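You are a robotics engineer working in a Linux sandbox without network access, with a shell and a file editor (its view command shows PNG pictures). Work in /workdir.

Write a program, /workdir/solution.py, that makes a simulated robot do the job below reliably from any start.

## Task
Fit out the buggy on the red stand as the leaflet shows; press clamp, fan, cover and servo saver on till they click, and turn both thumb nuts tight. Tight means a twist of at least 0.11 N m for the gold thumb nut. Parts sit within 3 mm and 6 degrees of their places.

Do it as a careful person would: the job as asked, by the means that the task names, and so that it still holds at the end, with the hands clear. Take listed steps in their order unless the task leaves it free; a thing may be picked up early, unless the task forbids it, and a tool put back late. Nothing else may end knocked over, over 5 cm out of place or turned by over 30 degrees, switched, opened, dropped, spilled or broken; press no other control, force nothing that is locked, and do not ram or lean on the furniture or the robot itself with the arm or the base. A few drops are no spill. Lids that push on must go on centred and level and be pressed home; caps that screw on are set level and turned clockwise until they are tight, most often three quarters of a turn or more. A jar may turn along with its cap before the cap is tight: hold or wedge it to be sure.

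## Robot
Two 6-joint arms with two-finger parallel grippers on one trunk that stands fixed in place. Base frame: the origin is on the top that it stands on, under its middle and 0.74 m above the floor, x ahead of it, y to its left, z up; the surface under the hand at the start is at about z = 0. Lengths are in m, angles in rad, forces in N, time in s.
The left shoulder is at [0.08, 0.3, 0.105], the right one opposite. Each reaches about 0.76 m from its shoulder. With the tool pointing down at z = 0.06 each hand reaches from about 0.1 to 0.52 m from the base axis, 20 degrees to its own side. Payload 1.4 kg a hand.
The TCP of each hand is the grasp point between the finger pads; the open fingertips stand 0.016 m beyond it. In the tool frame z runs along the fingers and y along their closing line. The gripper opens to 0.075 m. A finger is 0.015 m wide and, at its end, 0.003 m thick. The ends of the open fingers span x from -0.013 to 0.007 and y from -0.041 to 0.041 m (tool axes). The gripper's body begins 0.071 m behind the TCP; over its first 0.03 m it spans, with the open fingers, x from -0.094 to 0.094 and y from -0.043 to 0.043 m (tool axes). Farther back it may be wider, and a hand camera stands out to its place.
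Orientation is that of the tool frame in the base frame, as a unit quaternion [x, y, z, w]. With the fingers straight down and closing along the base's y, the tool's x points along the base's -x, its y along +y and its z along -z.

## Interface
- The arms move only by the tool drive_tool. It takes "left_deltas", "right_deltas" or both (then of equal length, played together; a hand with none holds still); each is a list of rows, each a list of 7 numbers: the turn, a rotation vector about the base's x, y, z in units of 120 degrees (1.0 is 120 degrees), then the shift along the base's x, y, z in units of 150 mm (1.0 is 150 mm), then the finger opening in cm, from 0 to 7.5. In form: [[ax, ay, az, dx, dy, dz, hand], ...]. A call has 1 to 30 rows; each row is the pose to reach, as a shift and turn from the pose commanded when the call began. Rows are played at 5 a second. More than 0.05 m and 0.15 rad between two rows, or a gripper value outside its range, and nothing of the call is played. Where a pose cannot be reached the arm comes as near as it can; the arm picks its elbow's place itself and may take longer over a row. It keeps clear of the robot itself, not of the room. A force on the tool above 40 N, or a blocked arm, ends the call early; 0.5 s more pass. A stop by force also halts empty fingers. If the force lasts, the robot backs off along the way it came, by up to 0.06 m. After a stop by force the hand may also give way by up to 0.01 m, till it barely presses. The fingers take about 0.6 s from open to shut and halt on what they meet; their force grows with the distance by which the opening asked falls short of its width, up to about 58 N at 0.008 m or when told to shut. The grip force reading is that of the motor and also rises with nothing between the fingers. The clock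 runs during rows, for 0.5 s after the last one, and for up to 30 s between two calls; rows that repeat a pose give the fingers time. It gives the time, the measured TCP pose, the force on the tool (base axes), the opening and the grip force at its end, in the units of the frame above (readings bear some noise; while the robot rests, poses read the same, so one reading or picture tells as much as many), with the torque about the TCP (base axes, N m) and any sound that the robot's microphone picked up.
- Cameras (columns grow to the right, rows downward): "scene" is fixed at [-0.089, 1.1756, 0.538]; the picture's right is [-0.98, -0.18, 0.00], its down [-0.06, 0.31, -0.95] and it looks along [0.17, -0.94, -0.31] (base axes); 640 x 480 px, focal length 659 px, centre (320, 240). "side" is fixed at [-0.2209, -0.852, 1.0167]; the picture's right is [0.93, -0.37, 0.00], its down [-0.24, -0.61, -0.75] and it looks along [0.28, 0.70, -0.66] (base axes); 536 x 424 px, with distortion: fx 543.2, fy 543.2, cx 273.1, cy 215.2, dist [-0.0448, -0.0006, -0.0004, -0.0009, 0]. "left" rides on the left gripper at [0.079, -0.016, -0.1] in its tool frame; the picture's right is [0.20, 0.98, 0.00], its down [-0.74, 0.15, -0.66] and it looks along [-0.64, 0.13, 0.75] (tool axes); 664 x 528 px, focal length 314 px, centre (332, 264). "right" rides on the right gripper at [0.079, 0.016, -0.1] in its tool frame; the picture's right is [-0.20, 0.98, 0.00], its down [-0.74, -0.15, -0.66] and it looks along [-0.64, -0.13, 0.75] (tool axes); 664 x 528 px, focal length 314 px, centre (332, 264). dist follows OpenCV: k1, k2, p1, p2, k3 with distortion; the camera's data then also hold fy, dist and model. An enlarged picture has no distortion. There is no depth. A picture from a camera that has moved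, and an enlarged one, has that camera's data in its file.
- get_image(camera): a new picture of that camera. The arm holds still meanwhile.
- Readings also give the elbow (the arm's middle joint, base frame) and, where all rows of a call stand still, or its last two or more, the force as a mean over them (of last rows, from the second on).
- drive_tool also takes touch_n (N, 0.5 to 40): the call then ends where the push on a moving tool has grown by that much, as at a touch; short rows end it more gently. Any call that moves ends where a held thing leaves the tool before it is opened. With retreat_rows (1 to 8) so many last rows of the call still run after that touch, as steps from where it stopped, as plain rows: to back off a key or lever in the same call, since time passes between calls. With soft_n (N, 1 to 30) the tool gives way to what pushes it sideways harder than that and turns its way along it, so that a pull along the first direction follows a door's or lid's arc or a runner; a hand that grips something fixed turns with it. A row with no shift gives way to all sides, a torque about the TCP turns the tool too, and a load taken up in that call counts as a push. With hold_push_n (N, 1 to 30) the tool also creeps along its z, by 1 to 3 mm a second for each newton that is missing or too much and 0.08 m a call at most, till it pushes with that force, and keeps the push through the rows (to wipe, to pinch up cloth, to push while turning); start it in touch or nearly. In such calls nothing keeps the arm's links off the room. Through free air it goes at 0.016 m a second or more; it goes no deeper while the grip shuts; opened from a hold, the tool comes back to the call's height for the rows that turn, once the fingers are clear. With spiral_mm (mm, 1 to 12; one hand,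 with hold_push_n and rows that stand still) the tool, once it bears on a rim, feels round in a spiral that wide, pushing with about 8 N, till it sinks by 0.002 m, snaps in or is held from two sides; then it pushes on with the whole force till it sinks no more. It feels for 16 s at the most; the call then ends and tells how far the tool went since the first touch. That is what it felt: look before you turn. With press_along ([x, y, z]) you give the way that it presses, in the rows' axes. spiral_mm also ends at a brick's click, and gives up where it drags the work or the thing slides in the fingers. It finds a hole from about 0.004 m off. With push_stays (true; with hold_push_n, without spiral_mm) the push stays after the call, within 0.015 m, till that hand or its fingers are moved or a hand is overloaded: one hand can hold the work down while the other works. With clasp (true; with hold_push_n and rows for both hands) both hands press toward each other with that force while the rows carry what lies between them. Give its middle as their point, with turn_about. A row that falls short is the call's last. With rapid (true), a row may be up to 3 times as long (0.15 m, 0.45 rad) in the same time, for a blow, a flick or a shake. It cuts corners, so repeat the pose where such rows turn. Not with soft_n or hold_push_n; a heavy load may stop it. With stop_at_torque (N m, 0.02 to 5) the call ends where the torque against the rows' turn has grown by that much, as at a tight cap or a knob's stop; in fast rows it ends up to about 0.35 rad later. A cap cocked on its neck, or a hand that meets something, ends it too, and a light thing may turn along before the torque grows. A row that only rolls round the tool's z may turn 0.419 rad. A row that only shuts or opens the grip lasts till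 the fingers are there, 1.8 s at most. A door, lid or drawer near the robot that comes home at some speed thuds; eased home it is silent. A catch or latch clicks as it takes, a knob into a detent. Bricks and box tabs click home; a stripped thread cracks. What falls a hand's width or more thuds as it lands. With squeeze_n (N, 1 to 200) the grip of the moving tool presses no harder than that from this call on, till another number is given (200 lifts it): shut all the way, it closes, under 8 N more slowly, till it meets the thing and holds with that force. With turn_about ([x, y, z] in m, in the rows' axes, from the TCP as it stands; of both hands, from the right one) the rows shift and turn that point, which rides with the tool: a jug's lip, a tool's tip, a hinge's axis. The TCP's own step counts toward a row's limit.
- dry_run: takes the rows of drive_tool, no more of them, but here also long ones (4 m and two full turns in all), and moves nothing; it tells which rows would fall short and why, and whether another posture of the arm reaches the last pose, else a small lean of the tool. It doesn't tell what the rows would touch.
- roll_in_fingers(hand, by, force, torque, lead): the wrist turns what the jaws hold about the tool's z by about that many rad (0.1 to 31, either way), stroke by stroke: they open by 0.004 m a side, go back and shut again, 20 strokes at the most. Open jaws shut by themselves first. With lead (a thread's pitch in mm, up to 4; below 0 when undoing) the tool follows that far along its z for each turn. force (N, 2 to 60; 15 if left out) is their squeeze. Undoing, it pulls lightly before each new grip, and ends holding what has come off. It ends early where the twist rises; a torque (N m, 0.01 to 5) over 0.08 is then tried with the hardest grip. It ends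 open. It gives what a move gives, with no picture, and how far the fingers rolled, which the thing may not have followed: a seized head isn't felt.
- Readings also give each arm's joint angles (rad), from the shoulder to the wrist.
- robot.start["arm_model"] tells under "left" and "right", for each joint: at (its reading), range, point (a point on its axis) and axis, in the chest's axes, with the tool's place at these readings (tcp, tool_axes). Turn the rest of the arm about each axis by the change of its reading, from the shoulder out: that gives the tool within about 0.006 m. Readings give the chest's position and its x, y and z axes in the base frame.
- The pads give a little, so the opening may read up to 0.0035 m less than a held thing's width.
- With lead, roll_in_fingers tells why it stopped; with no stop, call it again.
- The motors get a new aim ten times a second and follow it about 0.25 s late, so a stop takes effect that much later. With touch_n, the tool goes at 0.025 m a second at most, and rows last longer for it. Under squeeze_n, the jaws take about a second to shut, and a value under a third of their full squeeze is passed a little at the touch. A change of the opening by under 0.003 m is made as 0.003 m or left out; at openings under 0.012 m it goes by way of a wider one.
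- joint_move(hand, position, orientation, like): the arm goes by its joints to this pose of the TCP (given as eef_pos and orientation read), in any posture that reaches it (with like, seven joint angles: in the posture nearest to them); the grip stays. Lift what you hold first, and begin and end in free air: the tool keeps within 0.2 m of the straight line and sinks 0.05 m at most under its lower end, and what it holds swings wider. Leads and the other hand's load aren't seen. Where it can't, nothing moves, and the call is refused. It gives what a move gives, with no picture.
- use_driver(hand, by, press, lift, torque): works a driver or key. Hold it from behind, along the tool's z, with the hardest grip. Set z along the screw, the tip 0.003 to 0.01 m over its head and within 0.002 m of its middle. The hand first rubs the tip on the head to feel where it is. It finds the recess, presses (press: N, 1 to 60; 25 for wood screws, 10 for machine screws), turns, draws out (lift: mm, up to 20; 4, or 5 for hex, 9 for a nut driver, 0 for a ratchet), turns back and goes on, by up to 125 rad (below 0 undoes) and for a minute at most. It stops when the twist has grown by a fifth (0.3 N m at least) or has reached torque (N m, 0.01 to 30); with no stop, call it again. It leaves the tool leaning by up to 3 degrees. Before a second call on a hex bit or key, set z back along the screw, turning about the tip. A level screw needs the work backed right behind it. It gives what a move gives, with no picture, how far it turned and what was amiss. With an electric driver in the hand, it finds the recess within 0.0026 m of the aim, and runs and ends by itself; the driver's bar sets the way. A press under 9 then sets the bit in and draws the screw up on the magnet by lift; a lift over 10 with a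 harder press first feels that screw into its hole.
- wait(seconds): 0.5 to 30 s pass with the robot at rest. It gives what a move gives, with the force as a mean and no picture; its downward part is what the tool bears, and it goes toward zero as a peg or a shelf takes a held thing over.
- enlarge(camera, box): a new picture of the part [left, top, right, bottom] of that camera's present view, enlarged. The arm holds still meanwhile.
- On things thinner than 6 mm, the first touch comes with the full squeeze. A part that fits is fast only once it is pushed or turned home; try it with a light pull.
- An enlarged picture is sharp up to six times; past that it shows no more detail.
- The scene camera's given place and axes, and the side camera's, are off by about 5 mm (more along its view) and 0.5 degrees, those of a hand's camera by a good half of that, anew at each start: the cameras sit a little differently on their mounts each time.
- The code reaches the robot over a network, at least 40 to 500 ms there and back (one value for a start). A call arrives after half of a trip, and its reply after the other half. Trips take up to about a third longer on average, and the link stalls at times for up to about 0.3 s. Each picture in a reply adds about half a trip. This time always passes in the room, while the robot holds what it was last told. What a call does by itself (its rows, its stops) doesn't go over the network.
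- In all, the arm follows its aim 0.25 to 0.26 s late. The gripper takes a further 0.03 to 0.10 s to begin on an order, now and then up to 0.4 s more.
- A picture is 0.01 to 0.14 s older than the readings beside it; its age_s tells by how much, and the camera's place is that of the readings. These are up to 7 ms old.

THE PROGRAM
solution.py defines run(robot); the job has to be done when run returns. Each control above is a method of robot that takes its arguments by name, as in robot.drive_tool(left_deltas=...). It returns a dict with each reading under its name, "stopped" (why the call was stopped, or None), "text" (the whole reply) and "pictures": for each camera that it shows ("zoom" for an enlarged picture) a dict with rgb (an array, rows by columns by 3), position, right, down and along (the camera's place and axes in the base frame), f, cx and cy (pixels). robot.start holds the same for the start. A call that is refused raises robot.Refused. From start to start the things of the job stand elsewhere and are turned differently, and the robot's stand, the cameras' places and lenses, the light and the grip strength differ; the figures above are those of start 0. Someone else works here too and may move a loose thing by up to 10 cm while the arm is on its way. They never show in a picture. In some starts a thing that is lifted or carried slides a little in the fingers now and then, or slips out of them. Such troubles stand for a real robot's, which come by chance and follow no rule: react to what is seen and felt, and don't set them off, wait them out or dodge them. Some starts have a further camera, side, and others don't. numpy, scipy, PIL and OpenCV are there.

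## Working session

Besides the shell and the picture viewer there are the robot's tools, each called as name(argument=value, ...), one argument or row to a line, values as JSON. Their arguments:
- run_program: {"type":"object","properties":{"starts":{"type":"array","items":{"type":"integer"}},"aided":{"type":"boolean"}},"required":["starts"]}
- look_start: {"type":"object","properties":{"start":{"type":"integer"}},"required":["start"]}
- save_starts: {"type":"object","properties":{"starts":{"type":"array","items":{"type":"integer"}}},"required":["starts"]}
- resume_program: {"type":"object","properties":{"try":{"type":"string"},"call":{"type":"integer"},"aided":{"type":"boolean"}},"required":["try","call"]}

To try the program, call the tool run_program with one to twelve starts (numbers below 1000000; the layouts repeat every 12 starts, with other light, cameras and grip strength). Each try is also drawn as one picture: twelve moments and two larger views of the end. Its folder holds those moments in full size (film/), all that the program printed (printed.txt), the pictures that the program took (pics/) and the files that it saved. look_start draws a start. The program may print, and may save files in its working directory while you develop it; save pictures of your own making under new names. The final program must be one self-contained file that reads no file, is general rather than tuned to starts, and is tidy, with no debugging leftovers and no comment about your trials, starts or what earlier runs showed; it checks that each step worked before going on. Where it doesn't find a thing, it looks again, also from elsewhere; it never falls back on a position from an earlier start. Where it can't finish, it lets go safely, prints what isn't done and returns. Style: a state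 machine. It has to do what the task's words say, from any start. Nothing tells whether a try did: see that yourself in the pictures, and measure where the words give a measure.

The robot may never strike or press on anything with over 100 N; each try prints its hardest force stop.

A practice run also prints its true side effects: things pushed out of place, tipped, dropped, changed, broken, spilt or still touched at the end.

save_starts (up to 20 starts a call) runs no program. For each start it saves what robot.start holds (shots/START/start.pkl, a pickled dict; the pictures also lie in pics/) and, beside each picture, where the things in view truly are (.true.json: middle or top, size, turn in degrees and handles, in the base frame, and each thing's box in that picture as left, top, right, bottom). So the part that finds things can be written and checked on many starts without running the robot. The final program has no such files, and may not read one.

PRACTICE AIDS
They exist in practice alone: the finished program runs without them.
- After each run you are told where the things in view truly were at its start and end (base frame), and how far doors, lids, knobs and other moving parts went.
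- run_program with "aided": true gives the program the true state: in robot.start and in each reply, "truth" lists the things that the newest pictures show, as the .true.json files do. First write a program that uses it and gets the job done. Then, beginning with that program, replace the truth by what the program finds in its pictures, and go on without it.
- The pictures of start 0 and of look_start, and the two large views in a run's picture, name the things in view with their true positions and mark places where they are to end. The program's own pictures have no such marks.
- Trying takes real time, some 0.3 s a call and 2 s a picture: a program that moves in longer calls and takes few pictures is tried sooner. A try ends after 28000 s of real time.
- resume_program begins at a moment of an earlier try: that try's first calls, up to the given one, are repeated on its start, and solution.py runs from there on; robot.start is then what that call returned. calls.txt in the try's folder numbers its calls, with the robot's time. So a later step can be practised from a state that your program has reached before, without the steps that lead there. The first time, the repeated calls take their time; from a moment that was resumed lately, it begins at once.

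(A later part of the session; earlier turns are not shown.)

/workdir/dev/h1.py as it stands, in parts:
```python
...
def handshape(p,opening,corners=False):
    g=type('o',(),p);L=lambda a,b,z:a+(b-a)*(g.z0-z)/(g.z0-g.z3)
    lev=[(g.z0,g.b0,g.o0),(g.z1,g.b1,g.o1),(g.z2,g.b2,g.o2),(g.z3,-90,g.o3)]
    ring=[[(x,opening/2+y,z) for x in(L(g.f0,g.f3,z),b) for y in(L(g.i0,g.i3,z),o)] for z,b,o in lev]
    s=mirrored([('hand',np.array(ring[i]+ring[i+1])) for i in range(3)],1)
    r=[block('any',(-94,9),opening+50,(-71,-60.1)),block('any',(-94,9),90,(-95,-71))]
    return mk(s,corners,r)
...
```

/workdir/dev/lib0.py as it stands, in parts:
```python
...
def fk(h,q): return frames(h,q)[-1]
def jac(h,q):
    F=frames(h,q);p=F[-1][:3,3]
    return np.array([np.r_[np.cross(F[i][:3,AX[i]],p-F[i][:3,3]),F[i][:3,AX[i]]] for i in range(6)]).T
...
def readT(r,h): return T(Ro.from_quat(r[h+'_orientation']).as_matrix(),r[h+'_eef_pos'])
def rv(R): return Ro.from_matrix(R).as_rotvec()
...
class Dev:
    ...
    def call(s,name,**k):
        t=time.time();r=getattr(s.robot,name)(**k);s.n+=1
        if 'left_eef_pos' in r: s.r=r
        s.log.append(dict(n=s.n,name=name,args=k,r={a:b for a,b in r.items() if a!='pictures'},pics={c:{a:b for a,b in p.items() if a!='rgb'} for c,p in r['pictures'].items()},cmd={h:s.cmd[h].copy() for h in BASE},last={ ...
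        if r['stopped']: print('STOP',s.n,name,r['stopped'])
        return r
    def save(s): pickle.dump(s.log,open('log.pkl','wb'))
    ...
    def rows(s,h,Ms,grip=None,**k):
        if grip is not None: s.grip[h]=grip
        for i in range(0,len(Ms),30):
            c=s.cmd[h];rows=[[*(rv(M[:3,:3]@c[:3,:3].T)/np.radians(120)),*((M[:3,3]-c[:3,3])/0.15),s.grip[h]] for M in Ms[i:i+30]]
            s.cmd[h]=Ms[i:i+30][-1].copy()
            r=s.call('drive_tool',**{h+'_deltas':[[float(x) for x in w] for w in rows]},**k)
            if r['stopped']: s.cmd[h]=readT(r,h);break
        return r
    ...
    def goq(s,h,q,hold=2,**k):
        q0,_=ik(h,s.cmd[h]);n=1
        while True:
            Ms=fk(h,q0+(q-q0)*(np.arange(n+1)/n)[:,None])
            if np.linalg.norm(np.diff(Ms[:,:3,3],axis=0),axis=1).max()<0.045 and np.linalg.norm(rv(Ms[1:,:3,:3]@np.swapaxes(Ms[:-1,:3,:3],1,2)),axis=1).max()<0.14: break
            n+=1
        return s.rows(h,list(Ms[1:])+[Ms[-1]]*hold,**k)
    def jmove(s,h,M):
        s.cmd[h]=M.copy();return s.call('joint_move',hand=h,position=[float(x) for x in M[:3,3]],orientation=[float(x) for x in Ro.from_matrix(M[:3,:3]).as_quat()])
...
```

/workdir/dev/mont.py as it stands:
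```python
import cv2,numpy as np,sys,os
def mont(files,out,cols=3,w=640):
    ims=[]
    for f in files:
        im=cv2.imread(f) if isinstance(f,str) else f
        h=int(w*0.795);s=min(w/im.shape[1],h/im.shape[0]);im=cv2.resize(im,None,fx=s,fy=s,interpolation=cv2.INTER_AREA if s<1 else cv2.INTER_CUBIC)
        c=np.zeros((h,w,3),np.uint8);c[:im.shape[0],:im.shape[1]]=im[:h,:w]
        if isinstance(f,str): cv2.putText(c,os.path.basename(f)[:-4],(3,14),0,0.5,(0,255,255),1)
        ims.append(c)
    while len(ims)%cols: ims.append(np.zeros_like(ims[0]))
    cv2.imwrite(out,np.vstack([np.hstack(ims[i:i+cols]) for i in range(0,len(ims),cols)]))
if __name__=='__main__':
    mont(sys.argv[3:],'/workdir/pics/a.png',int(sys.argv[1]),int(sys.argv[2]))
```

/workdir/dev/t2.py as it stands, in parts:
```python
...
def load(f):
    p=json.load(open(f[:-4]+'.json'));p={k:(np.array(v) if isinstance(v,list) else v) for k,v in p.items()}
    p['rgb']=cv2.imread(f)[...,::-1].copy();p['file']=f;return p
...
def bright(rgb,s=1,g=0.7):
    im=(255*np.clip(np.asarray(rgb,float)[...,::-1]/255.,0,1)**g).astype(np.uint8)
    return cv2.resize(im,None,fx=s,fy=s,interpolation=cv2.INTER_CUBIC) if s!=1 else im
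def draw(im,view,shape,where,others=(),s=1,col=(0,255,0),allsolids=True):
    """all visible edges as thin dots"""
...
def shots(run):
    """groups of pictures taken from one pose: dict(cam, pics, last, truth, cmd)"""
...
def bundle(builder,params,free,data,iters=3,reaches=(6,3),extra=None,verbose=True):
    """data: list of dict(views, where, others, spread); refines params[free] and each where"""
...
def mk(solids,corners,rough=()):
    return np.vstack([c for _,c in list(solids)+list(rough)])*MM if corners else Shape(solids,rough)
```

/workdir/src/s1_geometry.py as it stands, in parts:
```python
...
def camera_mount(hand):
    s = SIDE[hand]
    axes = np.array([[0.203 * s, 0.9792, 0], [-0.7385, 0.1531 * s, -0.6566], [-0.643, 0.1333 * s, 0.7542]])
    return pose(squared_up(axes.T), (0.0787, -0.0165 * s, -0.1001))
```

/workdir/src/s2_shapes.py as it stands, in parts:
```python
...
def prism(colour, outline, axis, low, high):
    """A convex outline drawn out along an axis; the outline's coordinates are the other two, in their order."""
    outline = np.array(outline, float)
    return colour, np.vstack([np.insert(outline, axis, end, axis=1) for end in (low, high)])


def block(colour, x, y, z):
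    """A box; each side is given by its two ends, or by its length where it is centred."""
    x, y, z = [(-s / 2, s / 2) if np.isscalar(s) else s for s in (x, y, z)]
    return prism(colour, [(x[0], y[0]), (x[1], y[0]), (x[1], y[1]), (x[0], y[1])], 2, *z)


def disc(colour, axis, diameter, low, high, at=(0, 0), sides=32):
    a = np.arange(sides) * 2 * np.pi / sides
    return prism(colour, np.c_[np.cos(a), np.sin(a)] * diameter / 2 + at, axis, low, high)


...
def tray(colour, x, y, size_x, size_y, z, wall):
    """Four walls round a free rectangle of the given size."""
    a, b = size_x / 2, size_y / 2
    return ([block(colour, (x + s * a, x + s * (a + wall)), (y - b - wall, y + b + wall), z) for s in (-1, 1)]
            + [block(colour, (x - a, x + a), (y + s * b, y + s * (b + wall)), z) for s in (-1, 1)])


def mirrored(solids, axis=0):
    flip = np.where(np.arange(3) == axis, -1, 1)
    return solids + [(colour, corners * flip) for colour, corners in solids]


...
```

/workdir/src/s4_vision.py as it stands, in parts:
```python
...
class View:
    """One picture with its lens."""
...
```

View /workdir/pics/a.png

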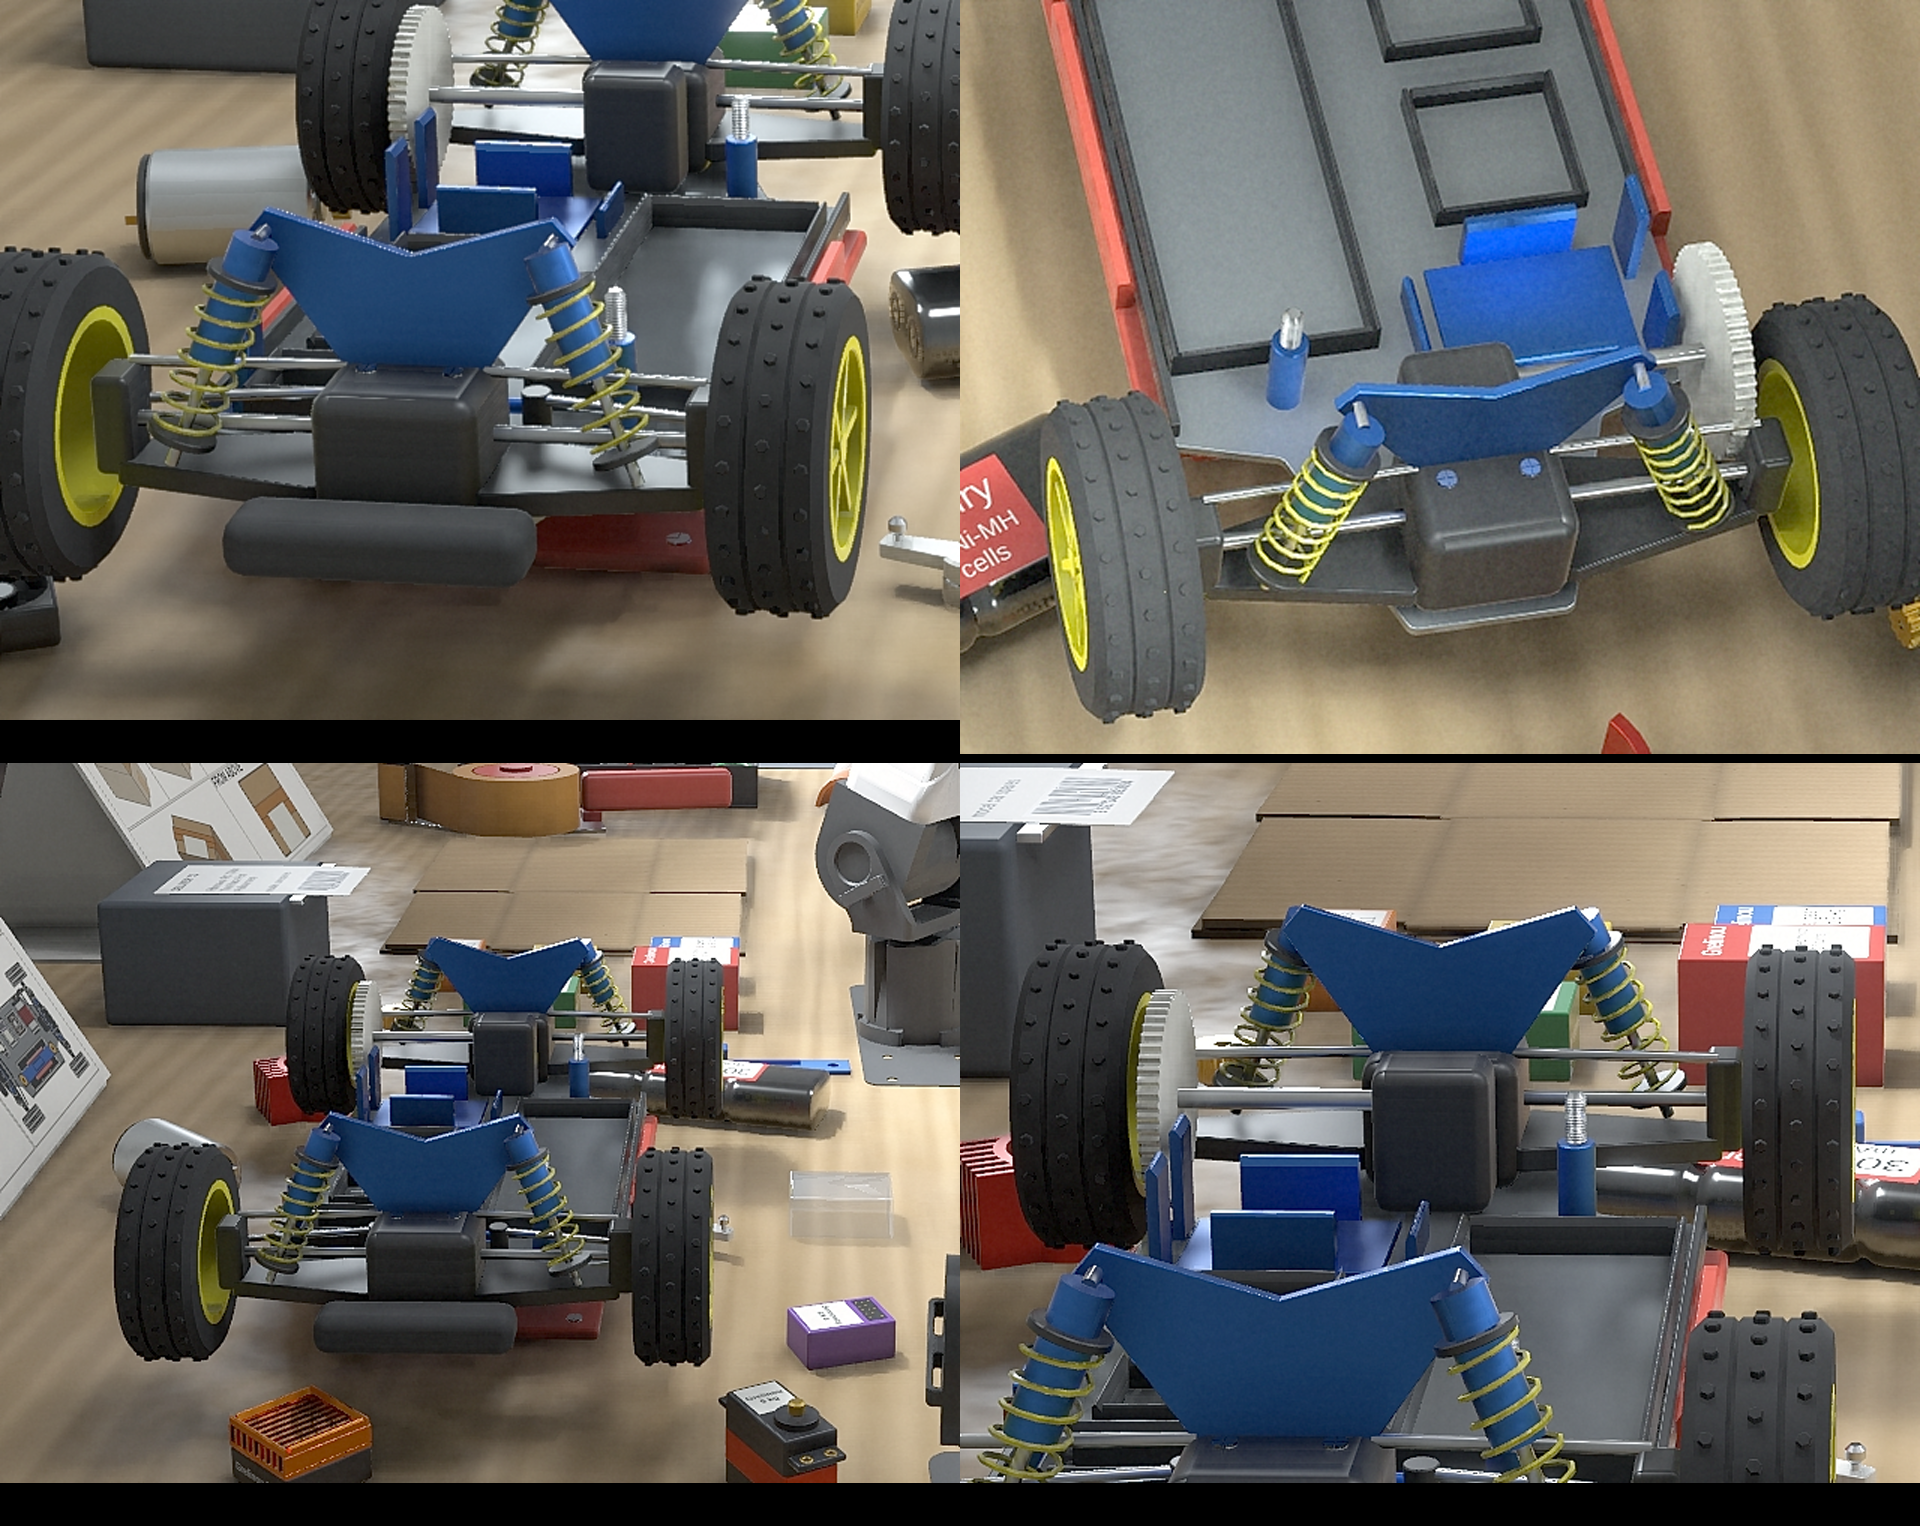

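```bash
cd /workdir; cat > dev/b3.py <<'EOF'
from t2 import *
P=dict(z0=43,zt=47.55,w=1.8,bx=-35.6,bsx=48.4,bsy=136.6,ex=32.4,ey=-17,esx=35.5,esy=35.5,ry=31,rsx=37.5,rsy=25.5,sy=76,ssx=41.3,ssy=21.5,zs=51.6,zb=49.8,py=80,pd=8.2,pz=68,sd=5,sz=79,
 my=-69,mx0=7,mx1=55,mw=18,mz=45,wx0=17,wx1=45,wy0=19,wy1=21.5,wz=59,kx0=0,kx1=2.5,kw=12,kz=53,fx0=57,fx1=60,fy0=9,fy1=21,fz=70,
 px0=23,px1=26.5,pw=6,psz=70,rx0=63.5,rx1=66,rlx0=63.5,rlx1=66,ry0=88,ry1=-45,rz=49,lx0=66.5,lx1=70.5,ly=45,lz=47,stx=68,sty=88,stz0=30,stz=40,
 plx=66,ply=90,qx=40,qy=99,nx=33,ny=118,ex2=22,ey2=150,wd=74,wi=75,wo=99,gx=20,gy0=113,gy1=149,gz=72,hx=21,hy0=113,hy1=148,hz=78,jx=13,jy=94,jz=78,
 tfy=133,try_=-126,tx0=18,tx1=40,tz1=106,tx2=36,tz2=111,tz3=100,bux=35,buy0=148,buy1=168,buz0=40,buz1=52,spx0=66,spx1=72,spy=-101,spz=63,spd=54,ax=66,aw0=17,aw1=10,az0=43,az1=47,hbx=74,hbw=7,hbz=70,stpx=22,stpy=104,stpz=58,ox=0)
def buggy(p,corners=False):
    g=type('o',(),p);z0=g.z0
    s=tray('black',g.bx,0,g.bsx,g.bsy,(z0,g.zb),g.w)+tray('black',g.ex,g.ey,g.esx,g.esy,(z0,g.zt),g.w)+tray('black',g.ex,g.ry,g.rsx,g.rsy,(z0,g.zt),g.w)+tray('black',g.ex,g.sy,g.ssx,g.ssy,(z0,g.zs),g.w)
    for k in(-1,1):
        s+=[disc('blue',2,g.pd,z0,g.pz,(g.bx,k*g.py)),disc('white',2,g.sd,g.pz,g.sz,(g.bx,k*g.py)),block('blue',(g.wx0,g.wx1),(g.my+k*g.wy0,g.my+k*g.wy1),(z0,g.wz)),block('blue',(g.fx0,g.fx1),(g.my+k*g.fy0,g.my+k*g.fy1),(z0,g.fz)),block('blue',(g.ex+k*g.px0,g.ex+k*g.px1),(g.sy-g.pw,g.sy+g.pw),(z0,g.psz))]
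    s+=[block('blue',(g.mx0,g.mx1),(g.my-g.mw,g.my+g.mw),(z0,g.mz)),block('blue',(g.kx0,g.kx1),(g.my-g.kw,g.my+g.kw),(z0,g.kz)),block('black',(g.rx0,g.rx1),(g.ry1,g.ry0),(z0,g.rz)),block('black',(-g.rlx0,-g.rlx1),(-g.ry0,g.ry0),(z0,g.rz))]
    s+=mirrored([block('stand',(g.lx0,g.lx1),2*g.ly,(g.stz-1,g.lz))])+[block('stand',2*g.stx,2*g.sty,(g.stz0,g.stz))]
    s+=[prism('plate',[(a*x,b*y) for x,y in[(g.plx,g.ply),(g.qx,g.qy)] for a in(-1,1) for b in(-1,1)],2,40,z0)]
    s+=mirrored([prism('plate',[(a*x,y) for x,y in[(g.qx,g.qy),(g.nx,g.ny),(g.ex2,g.ey2)] for a in(-1,1)],2,40,z0)],1)
    s+=mirrored([disc('black',0,g.wd,g.wi,g.wo,(y,62)) for y in(-130,130)])
    s+=[block('black',2*g.gx,(g.gy0,g.gy1),(z0,g.gz)),block('black',2*g.hx,(-g.hy0,-g.hy1),(z0,g.hz)),block('black',2*g.jx,(-g.hy0,-g.jy),(z0,g.jz)),block('black',2*g.bux,(g.buy0,g.buy1),(g.buz0,g.buz1)),disc('white',0,g.spd,g.spx0,g.spx1,(g.spy,g.spz))]
    for y,z in((g.tfy,g.gz),(g.try_,g.hz)): s+=mirrored([prism('blue',[(0,z),(g.tx0,z),(g.tx1,g.tz1),(g.tx2,g.tz2),(0,g.tz3)],1,y,y+3)])
    s+=mirrored(mirrored([prism('black',[(20,130-g.aw0),(20,130+g.aw0),(g.ax,130+g.aw1),(g.ax,130-g.aw1)],2,g.az0,g.az1),block('black',(g.ax,g.hbx),(130-g.hbw,130+g.hbw),(g.az0,g.hbz))],1)+[disc('black',2,6,z0,g.stpz,(g.stpx,g.stpy))])
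    r=mirrored([rod('any',(36,y,106),(55,y,50),17) for y in(141,-134)]+[rod('any',(22,104,55),(72,118,55),3)]+[rod('any',(20,y,z),(72,y,z),4) for y in(130,-130) for z in(58,70)])+[rod('any',(13,-101,63),(66,-101,63),4),rod('any',(-22,104,55),(22,104,55),4)]
    return mk(s,corners,r)
if __name__=='__main__':
    from h1 import handshape
    HP={'z0': 16.0, 'z1': -10.61, 'z2': -53.44, 'z3': -60.0, 'f0': 6.0, 'f3': 6.87, 'b0': -4.6, 'b1': -29.89, 'b2': -64.79, 'i0': 0.0, 'i3': 3.64, 'o0': 3.09, 'o1': 7.7, 'o2': 25.18, 'o3': 25.15}
    hs=handshape(HP,75)
    if os.path.exists('dev/c6.pkl'):
        P2,W=pickle.load(open('dev/c6.pkl','rb'));P.update(P2)
    else: W=None
    exec(sys.argv[1] if len(sys.argv)>1 else '')
    _,W4=pickle.load(open('dev/c4.pkl','rb'));W4=dict(W4);data=[]
    for s in shots('runs/004_start3'):
        if s['n'] in W4: data.append(dict(views=[View(p) for p in s['pics']],where=W4[s['n']],others=[(hs,inv(camera_mount(s['cam'])))]))
    for run,cam,w in pickle.load(open('dev/c5.pkl','rb')):
        s=[s for s in shots('runs/'+run) if s['cam']==cam][0];data.append(dict(views=[View(p) for p in s['pics']],where=w,spread=[.005]*3+[.01]*3))
    if W: 
        for d,w in zip(data,W): d['where']=w
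    bundle(buggy,P,[k for k in P if k not in('z0','py','ox')],data,iters=5,reaches=(9,5) if W is None else (5,3))
    pickle.dump((P,[d['where'] for d in data]),open('dev/c6.pkl','wb'))
    sh=buggy(P)
    mont([draw(bright(data[i]['views'][k].rgb,1.5),data[i]['views'][k],sh,data[i]['where'],s=1.5) for i,k in [(3,1),(-6,2),(-5,1),(-1,0)]],'pics/a.png',2,960)
EOF
python3 dev/b3.py
```

```text
score 0.688 0.409 step 1.335
score 0.773 0.485 step 0.898
score 0.803 0.527 step 0.78
score 0.824 0.548 step 1.344
score 0.83 0.565 step 1.3
zt=47.53, w=1.97, bx=-35.84, bsx=48.37, bsy=136.26, ex=32.15, ey=-16.93, esx=35.28, esy=35.26, ry=31.06, rsx=37.26, rsy=25.28, sy=76.05, ssx=41.10, ssy=21.29, zs=51.64, zb=50.12, pd=8.34, pz=66.45(±0.09), sd=5.15, sz=78.07(±0.11), my=-67.99, mx0=6.33, mx1=53.68, mw=17.75, mz=44.53, wx0=16.40, wx1=43.89, wy0=18.60, wy1=21.80, wz=59.42, kx0=-0.69, kx1=0.79, kw=11.69, kz=53.51(±0.14), fx0=55.77, fx1=58.30, fy0=8.38, fy1=20.60, fz=69.41(±0.09), px0=22.78, px1=27.73, pw=5.68, psz=67.63, rx0=63.79, rx1=65.90, rlx0=63.26, rlx1=65.86, ry0=87.56, ry1=-43.49(±0.13), rz=47.92, lx0=65.94, lx1=71.04, ly=45.01, lz=48.16, stx=69.83, sty=87.48(±0.10), stz0=32.07(±0.09), stz=41.09(±0.14), plx=65.80, ply=89.73(±0.08), qx=39.94, qy=97.99, nx=32.16(±4.00), ny=117.80(±4.00), ex2=19.78(±0.26), ey2=149.57(±0.12), wd=70.44, wi=74.39, wo=99.05, gx=20.54(±0.41), gy0=113.80, gy1=149.15(±0.88), gz=70.25(±0.15), hx=21.71(±0.25), hy0=113.38(±0.19), hy1=146.86(±0.10), hz=75.85(±0.10), jx=12.42, jy=95.02, jz=78.73(±0.12), tfy=131.71(±0.11), try_=-125.40, tx0=16.67(±0.12), tx1=37.88(±0.17), tz1=106.21(±0.31), tx2=35.31(±0.18), tz2=111.64(±0.10), tz3=101.12(±0.09), bux=35.55(±0.46), buy0=146.86(±2.00), buy1=167.38(±0.14), buz0=40.58(±0.13), buz1=50.44(±0.30), spx0=66.04(±0.09),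 spx1=70.36(±0.15), spy=-101.11(±0.13), spz=62.50(±0.17), spd=55.30(±0.24), ax=64.54(±0.09), aw0=16.79(±0.14), aw1=10.03(±0.19), az0=43.01(±0.18), az1=47.46(±0.25), hbx=74.01(±4.00), hbw=6.16(±0.14), hbz=72.48(±0.21), stpx=21.99, stpy=103.79, stpz=61.60(±0.64)
```

View /workdir/pics/a.png

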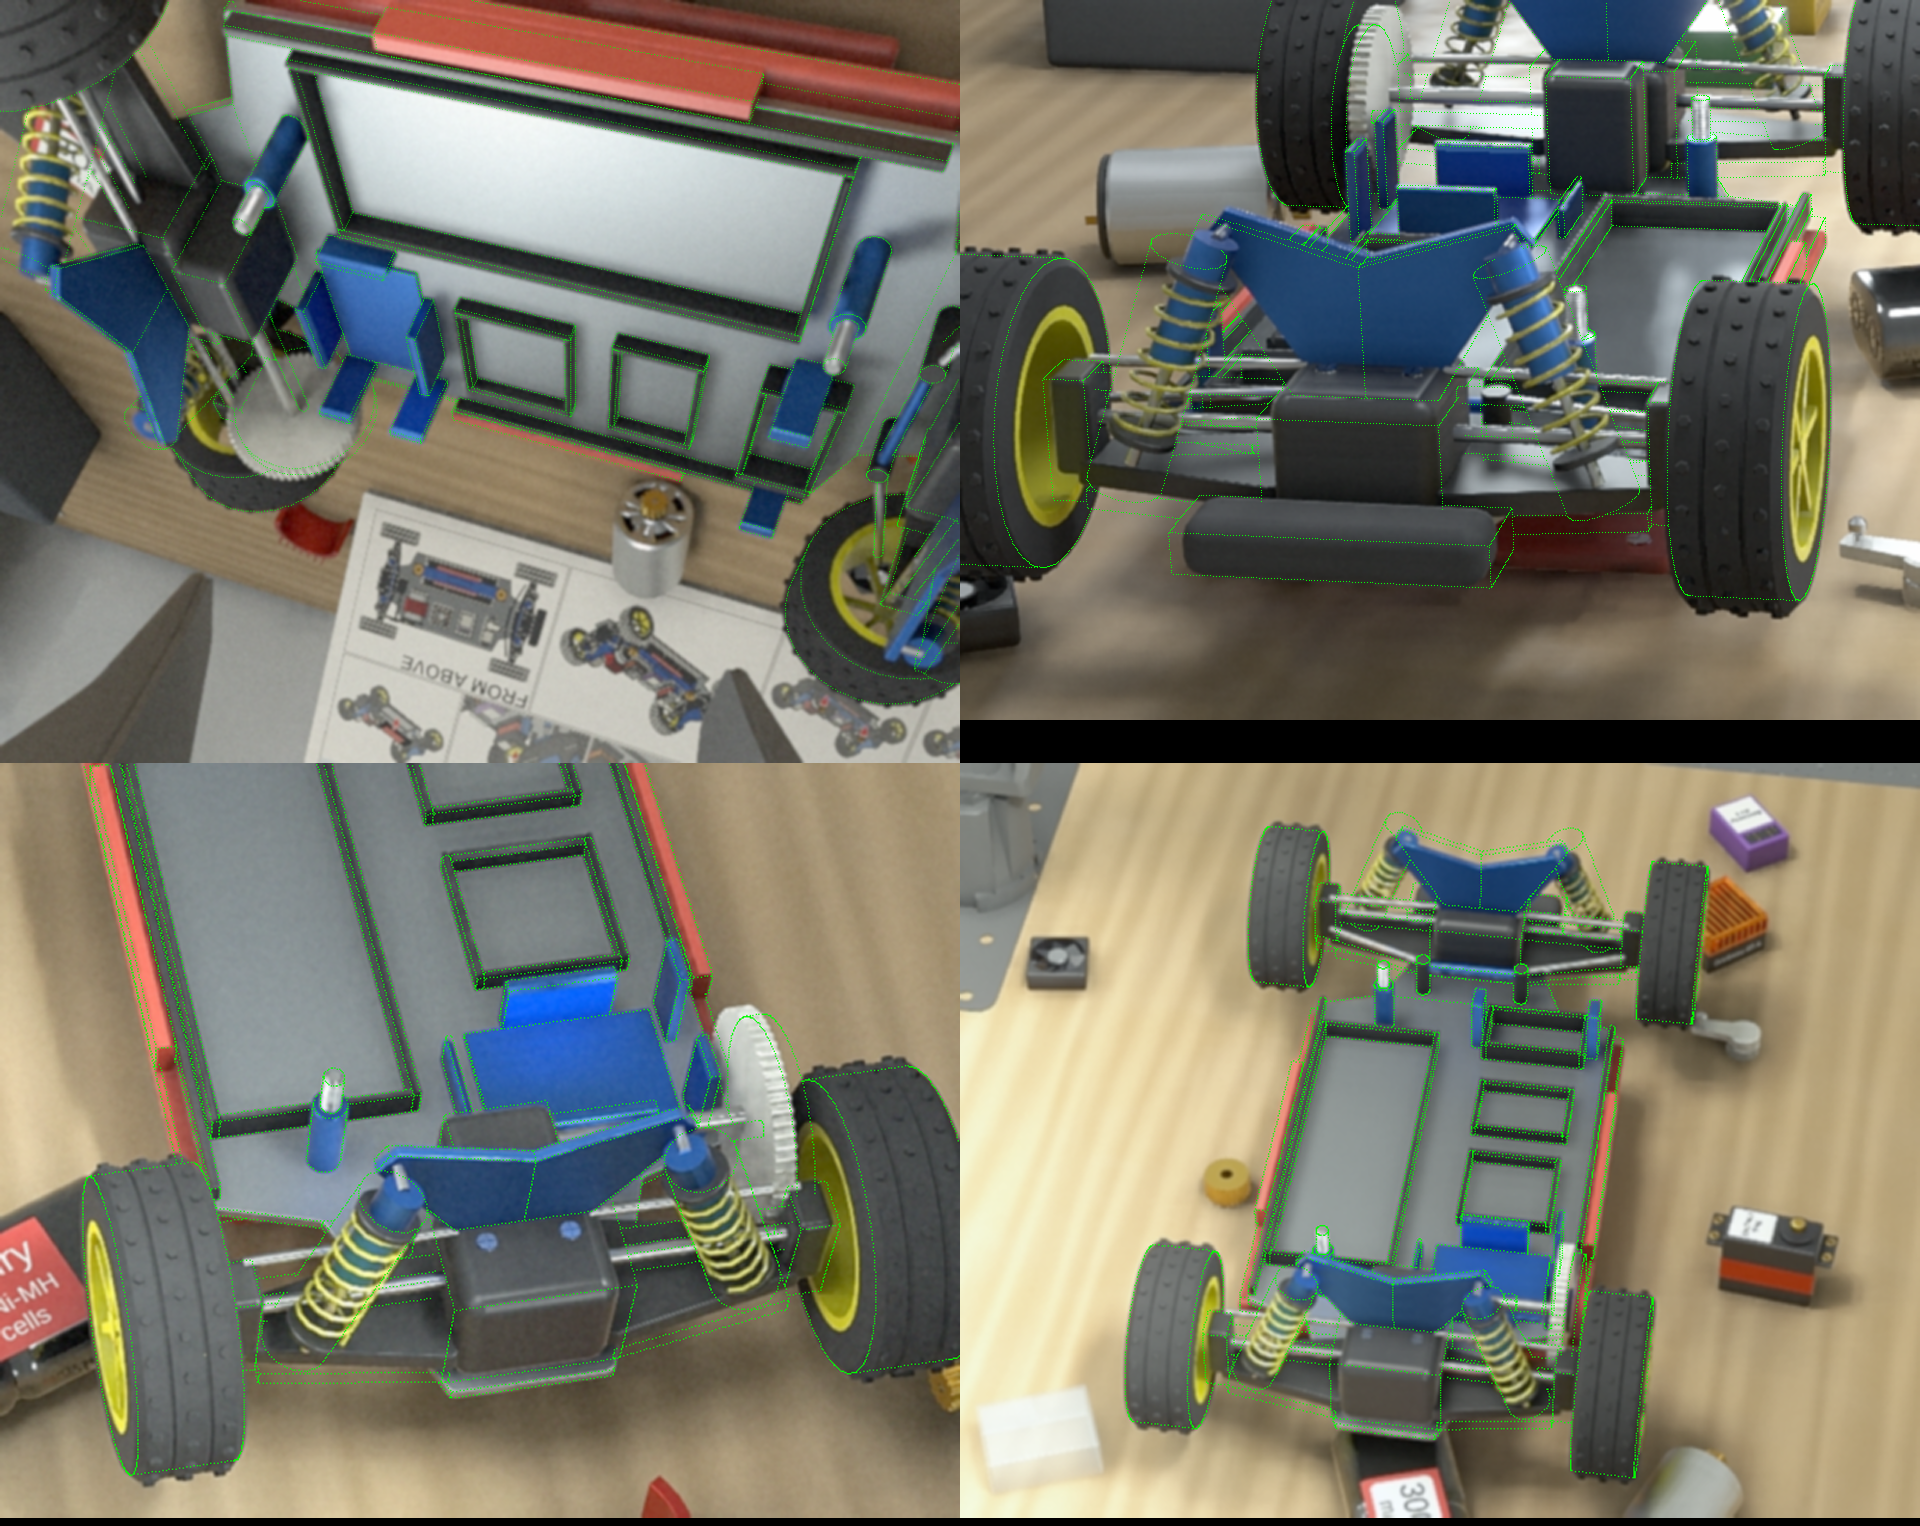

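```bash
cd /workdir
cat > solution.py <<'EOF'
import sys; sys.path.insert(0,'/workdir/dev')
from lib0 import *
def run(robot):
    d=Dev(robot);h='left'
    try:
        q0=np.array([-0.6,0.45,1.3,1.2,0.1,0.3]);d.jmove(h,fk(h,q0))
        f=open('out.txt','w')
        def rec(tag,q):
            qr=d.q(h);pe=np.linalg.solve(jac(h,q0),np.r_[readT(d.r,h)[:3,3]-fk(h,q0)[:3,3],rv(readT(d.r,h)[:3,:3]@fk(h,q0)[:3,:3].T)])
            print(tag,'cmd',((q-q0)*1000).round(0)[0],'q',((qr-q0)*1000).round(0),'F',d.r[h+'_force'],d.r['clock'],file=f)
        rec('j',q0)
        for a in list(range(4,33,4))+list(range(28,-33,-4))+[0]:
            q=q0+a*.001;d.rows(h,[fk(h,q)]*2);rec('s',q)
        d.call('wait',seconds=3);rec('wait',q)
        d.call('wait',seconds=10);rec('wait',q)
        for rep in range(3):
            q=q0+.06*(-1)**rep;d.goq(h,q);rec('far',q)
            d.rows(h,[fk(h,q0+a*.001) for a in [-30,-30,24,24,-19,-19,15,15,-12,-12,10,10,-8,-8,6,6,-4,-4,0,0]]);rec('dither',q0)
    finally: d.save()
EOF
```

```text
(no output)
```

run_program(
  starts=[3],
)

```text
start 3: the program crashed; ended at 43 s after 30 calls; force stops 0; side effects: none; picture: runs/006_start3/film.png
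truly, at the start (base frame, m): silver buggy motor middle [0.49, 0.076, 0.018], turned -179.0 degrees; orange speed controller middle [0.362, 0.163, 0.012], turned -133.0 degrees; purple receiver middle [0.412, 0.23, 0.008], turned -97.0 degrees; red banded servo middle [0.209, 0.221, 0.021], turned -179.0 degrees; long stick pack middle [0.348, -0.134, 0.012], turned 48.0 degrees; blue battery strap middle [0.199, -0.113, 0.007], turned 98.0 degrees; red finned motor clamp middle [0.606, -0.146, 0.013], turned 64.0 degrees; black cooling fan middle [0.482, 0.179, 0.006], turned -144.0 degrees; clear receiver cover middle [0.111, 0.157, 0.01], turned 55.0 degrees; white servo saver middle [0.146, 0.067, 0.006], turned 165.0 degrees; gold thumb nut middle [0.423, 0.015, 0.006], turned 0.0 degrees; gold thumb nut middle [0.463, -0.11, 0.006], turned -52.0 degrees; boxed shocks middle [0.342, -0.32, 0.011], turned -90.0 degrees; club address label middle [0.5, -0.358, 0.075], turned -90.0 degrees; front right buggy wheel middle [0.407, 0.175, 0.062], turned to -0.0 degrees (shut 0.0, open 360.0); boxed bearings middle [0.392, -0.398, 0.012], turned -90.0 degrees
truly, at the end (base frame, m): silver buggy motor middle [0.49, 0.076, 0.018], turned -179.0 degrees; orange speed controller middle [0.362, 0.163, 0.012], turned -133.0 degrees; purple receiver middle [0.412, 0.23, 0.008], turned -97.0 degrees; red banded servo middle [0.209, 0.221, 0.021], turned -179.0 degrees; long stick pack middle [0.348, -0.134, 0.012], turned 48.0 degrees; blue battery strap middle [0.199, -0.113, 0.007], turned 98.0 degrees; red finned motor clamp middle [0.606, -0.146, 0.013], turned 64.0 degrees; black cooling fan middle [0.482, 0.179, 0.006], turned -144.0 degrees; clear receiver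 cover middle [0.111, 0.157, 0.01], turned 55.0 degrees; white servo saver middle [0.146, 0.067, 0.006], turned 165.0 degrees; gold thumb nut middle [0.423, 0.015, 0.006], turned 0.0 degrees; gold thumb nut middle [0.463, -0.11, 0.006], turned -52.0 degrees; buggy chassis middle [0.32, 0.054, 0.076], turned -90.0 degrees; front right buggy wheel middle [0.407, 0.175, 0.062], turned to -0.0 degrees (shut 0.0, open 360.0); boxed shocks middle [0.342, -0.32, 0.011], turned -90.0 degrees; club address label middle [0.5, -0.358, 0.075], turned -90.0 degrees
truly, parts that move: front right buggy wheel turns from 0 (shut) to 360 (open) degrees: -0 at the start, -0 to -0 on the way, -0 at the end
Traceback (most recent call last):
  File "solution.py", line 18, in run
    d.rows(h,[fk(h,q0+a*.001) for a in [-30,-30,24,24,-19,-19,15,15,-12,-12,10,10,-8,-8,6,6,-4,-4,0,0]]);rec('dither',q0)
    ~~~~~~^^^^^^^^^^^^^^^^^^^^^^^^^^^^^^^^^^^^^^^^^^^^^^^^^^^^^^^^^^^^^^^^^^^^^^^^^^^^^^^^^^^^^^^^^^^^^^
  File "/workdir/dev/lib0.py", line 63, in rows
    r=s.call('drive_tool',**{h+'_deltas':[[float(x) for x in w] for w in rows]},**k)
  File "/workdir/dev/lib0.py", line 51, in call
    t=time.time();r=getattr(s.robot,name)(**k);s.n+=1
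                    ~~~~~~~~~~~~~~~~~~~~~^^^^^
Refused: row 1 steps farther than a row can; nothing moved
```

```bash
cd /workdir; cat runs/006_start3/out.txt
```

```text
j cmd 0.0 q [  0. -15.  11.   1.  -4.  -5.] F [-2.5, 1.2, -0.4] 1.2
s cmd 4.0 q [  0. -10.  11.   1.  -4.  -2.] F [-1.1, 0.4, -0.1] 2.2
s cmd 8.0 q [ 3. -3.  9.  3. -0.  4.] F [-3.4, 1.3, -1.0] 3.5
s cmd 12.0 q [ 8. -1.  9.  3.  3.  7.] F [0.0, 0.4, 0.7] 4.5
s cmd 16.0 q [10.  9. 14. 15.  5.  9.] F [1.0, -0.9, 1.1] 5.5
s cmd 20.0 q [19. 11. 12. 16. 14. 18.] F [-1.0, -0.7, -0.1] 6.5
s cmd 24.0 q [21. 14. 16. 18. 14. 18.] F [-0.3, -1.7, 0.3] 7.6
s cmd 28.0 q [26. 14. 26. 18. 19. 26.] F [0.2, -0.4, 0.7] 8.6
s cmd 32.0 q [28. 21. 32. 25. 19. 26.] F [-0.6, -0.2, 0.2] 9.6
s cmd 28.0 q [28. 21. 33. 23. 22. 26.] F [-1.2, 0.2, 0.2] 10.7
s cmd 24.0 q [24. 19. 28. 23. 21. 26.] F [0.8, -0.3, 0.9] 11.7
s cmd 20.0 q [24. 19. 28. 22. 22. 25.] F [0.2, 0.6, 0.1] 12.7
s cmd 16.0 q [19. 19. 21. 22. 21. 21.] F [1.4, -0.1, 0.4] 14.0
s cmd 12.0 q [17. 19. 18. 16. 19. 19.] F [-1.2, 1.4, -1.6] 15.0
s cmd 8.0 q [12. 18. 14. 10. 17. 12.] F [-0.5, 1.4, -1.3] 16.0
s cmd 4.0 q [ 8. 16.  9.  8. 17. 12.] F [0.1, 0.4, 0.1] 17.1
s cmd 0.0 q [ 3. 13.  9.  3. 10.  4.] F [0.4, 0.7, 0.6] 18.1
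s cmd -4.0 q [ 1. 13. -1.  3. 10.  4.] F [1.4, -0.3, -0.6] 19.1
s cmd -8.0 q [-6.  9. -1.  1. -0. -5.] F [0.9, 0.6, -0.5] 20.1
s cmd -12.0 q [-9.  7. -5. -1. -4. -5.] F [0.1, 0.6, 0.1] 21.2
s cmd -16.0 q [-11.   0. -10.  -8.  -4. -10.] F [0.4, -0.4, -0.4] 22.2
s cmd -20.0 q [-16.  -5.  -8. -13.  -7. -10.] F [1.2, -1.6, -0.1] 23.2
s cmd -24.0 q [-20.  -7. -15. -15. -13. -16.] F [0.5, 0.0, -0.8] 24.3
s cmd -28.0 q [-25. -12. -19. -20. -18. -22.] F [0.8, 0.1, -1.7] 25.3
s cmd -32.0 q [-28. -14. -24. -20. -23. -28.] F [-0.5, 1.3, -1.3] 26.3
s cmd 0.0 q [ -4. -10. -12.  -1.  -9.  -2.] F [0.6, -0.7, 0.8] 27.3
wait cmd 0.0 q [-2. -8. -8. -1. -9. -2.] F [-0.3, -0.4, 1.2] 31.0
wait cmd 0.0 q [-2. -8. -7. -1. -9. -2.] F [-0.8, -0.3, 0.6] 41.6
far cmd 60.0 q [55. 51. 54. 51. 45. 49.] F [0.2, 0.1, 1.2] 43.0
```

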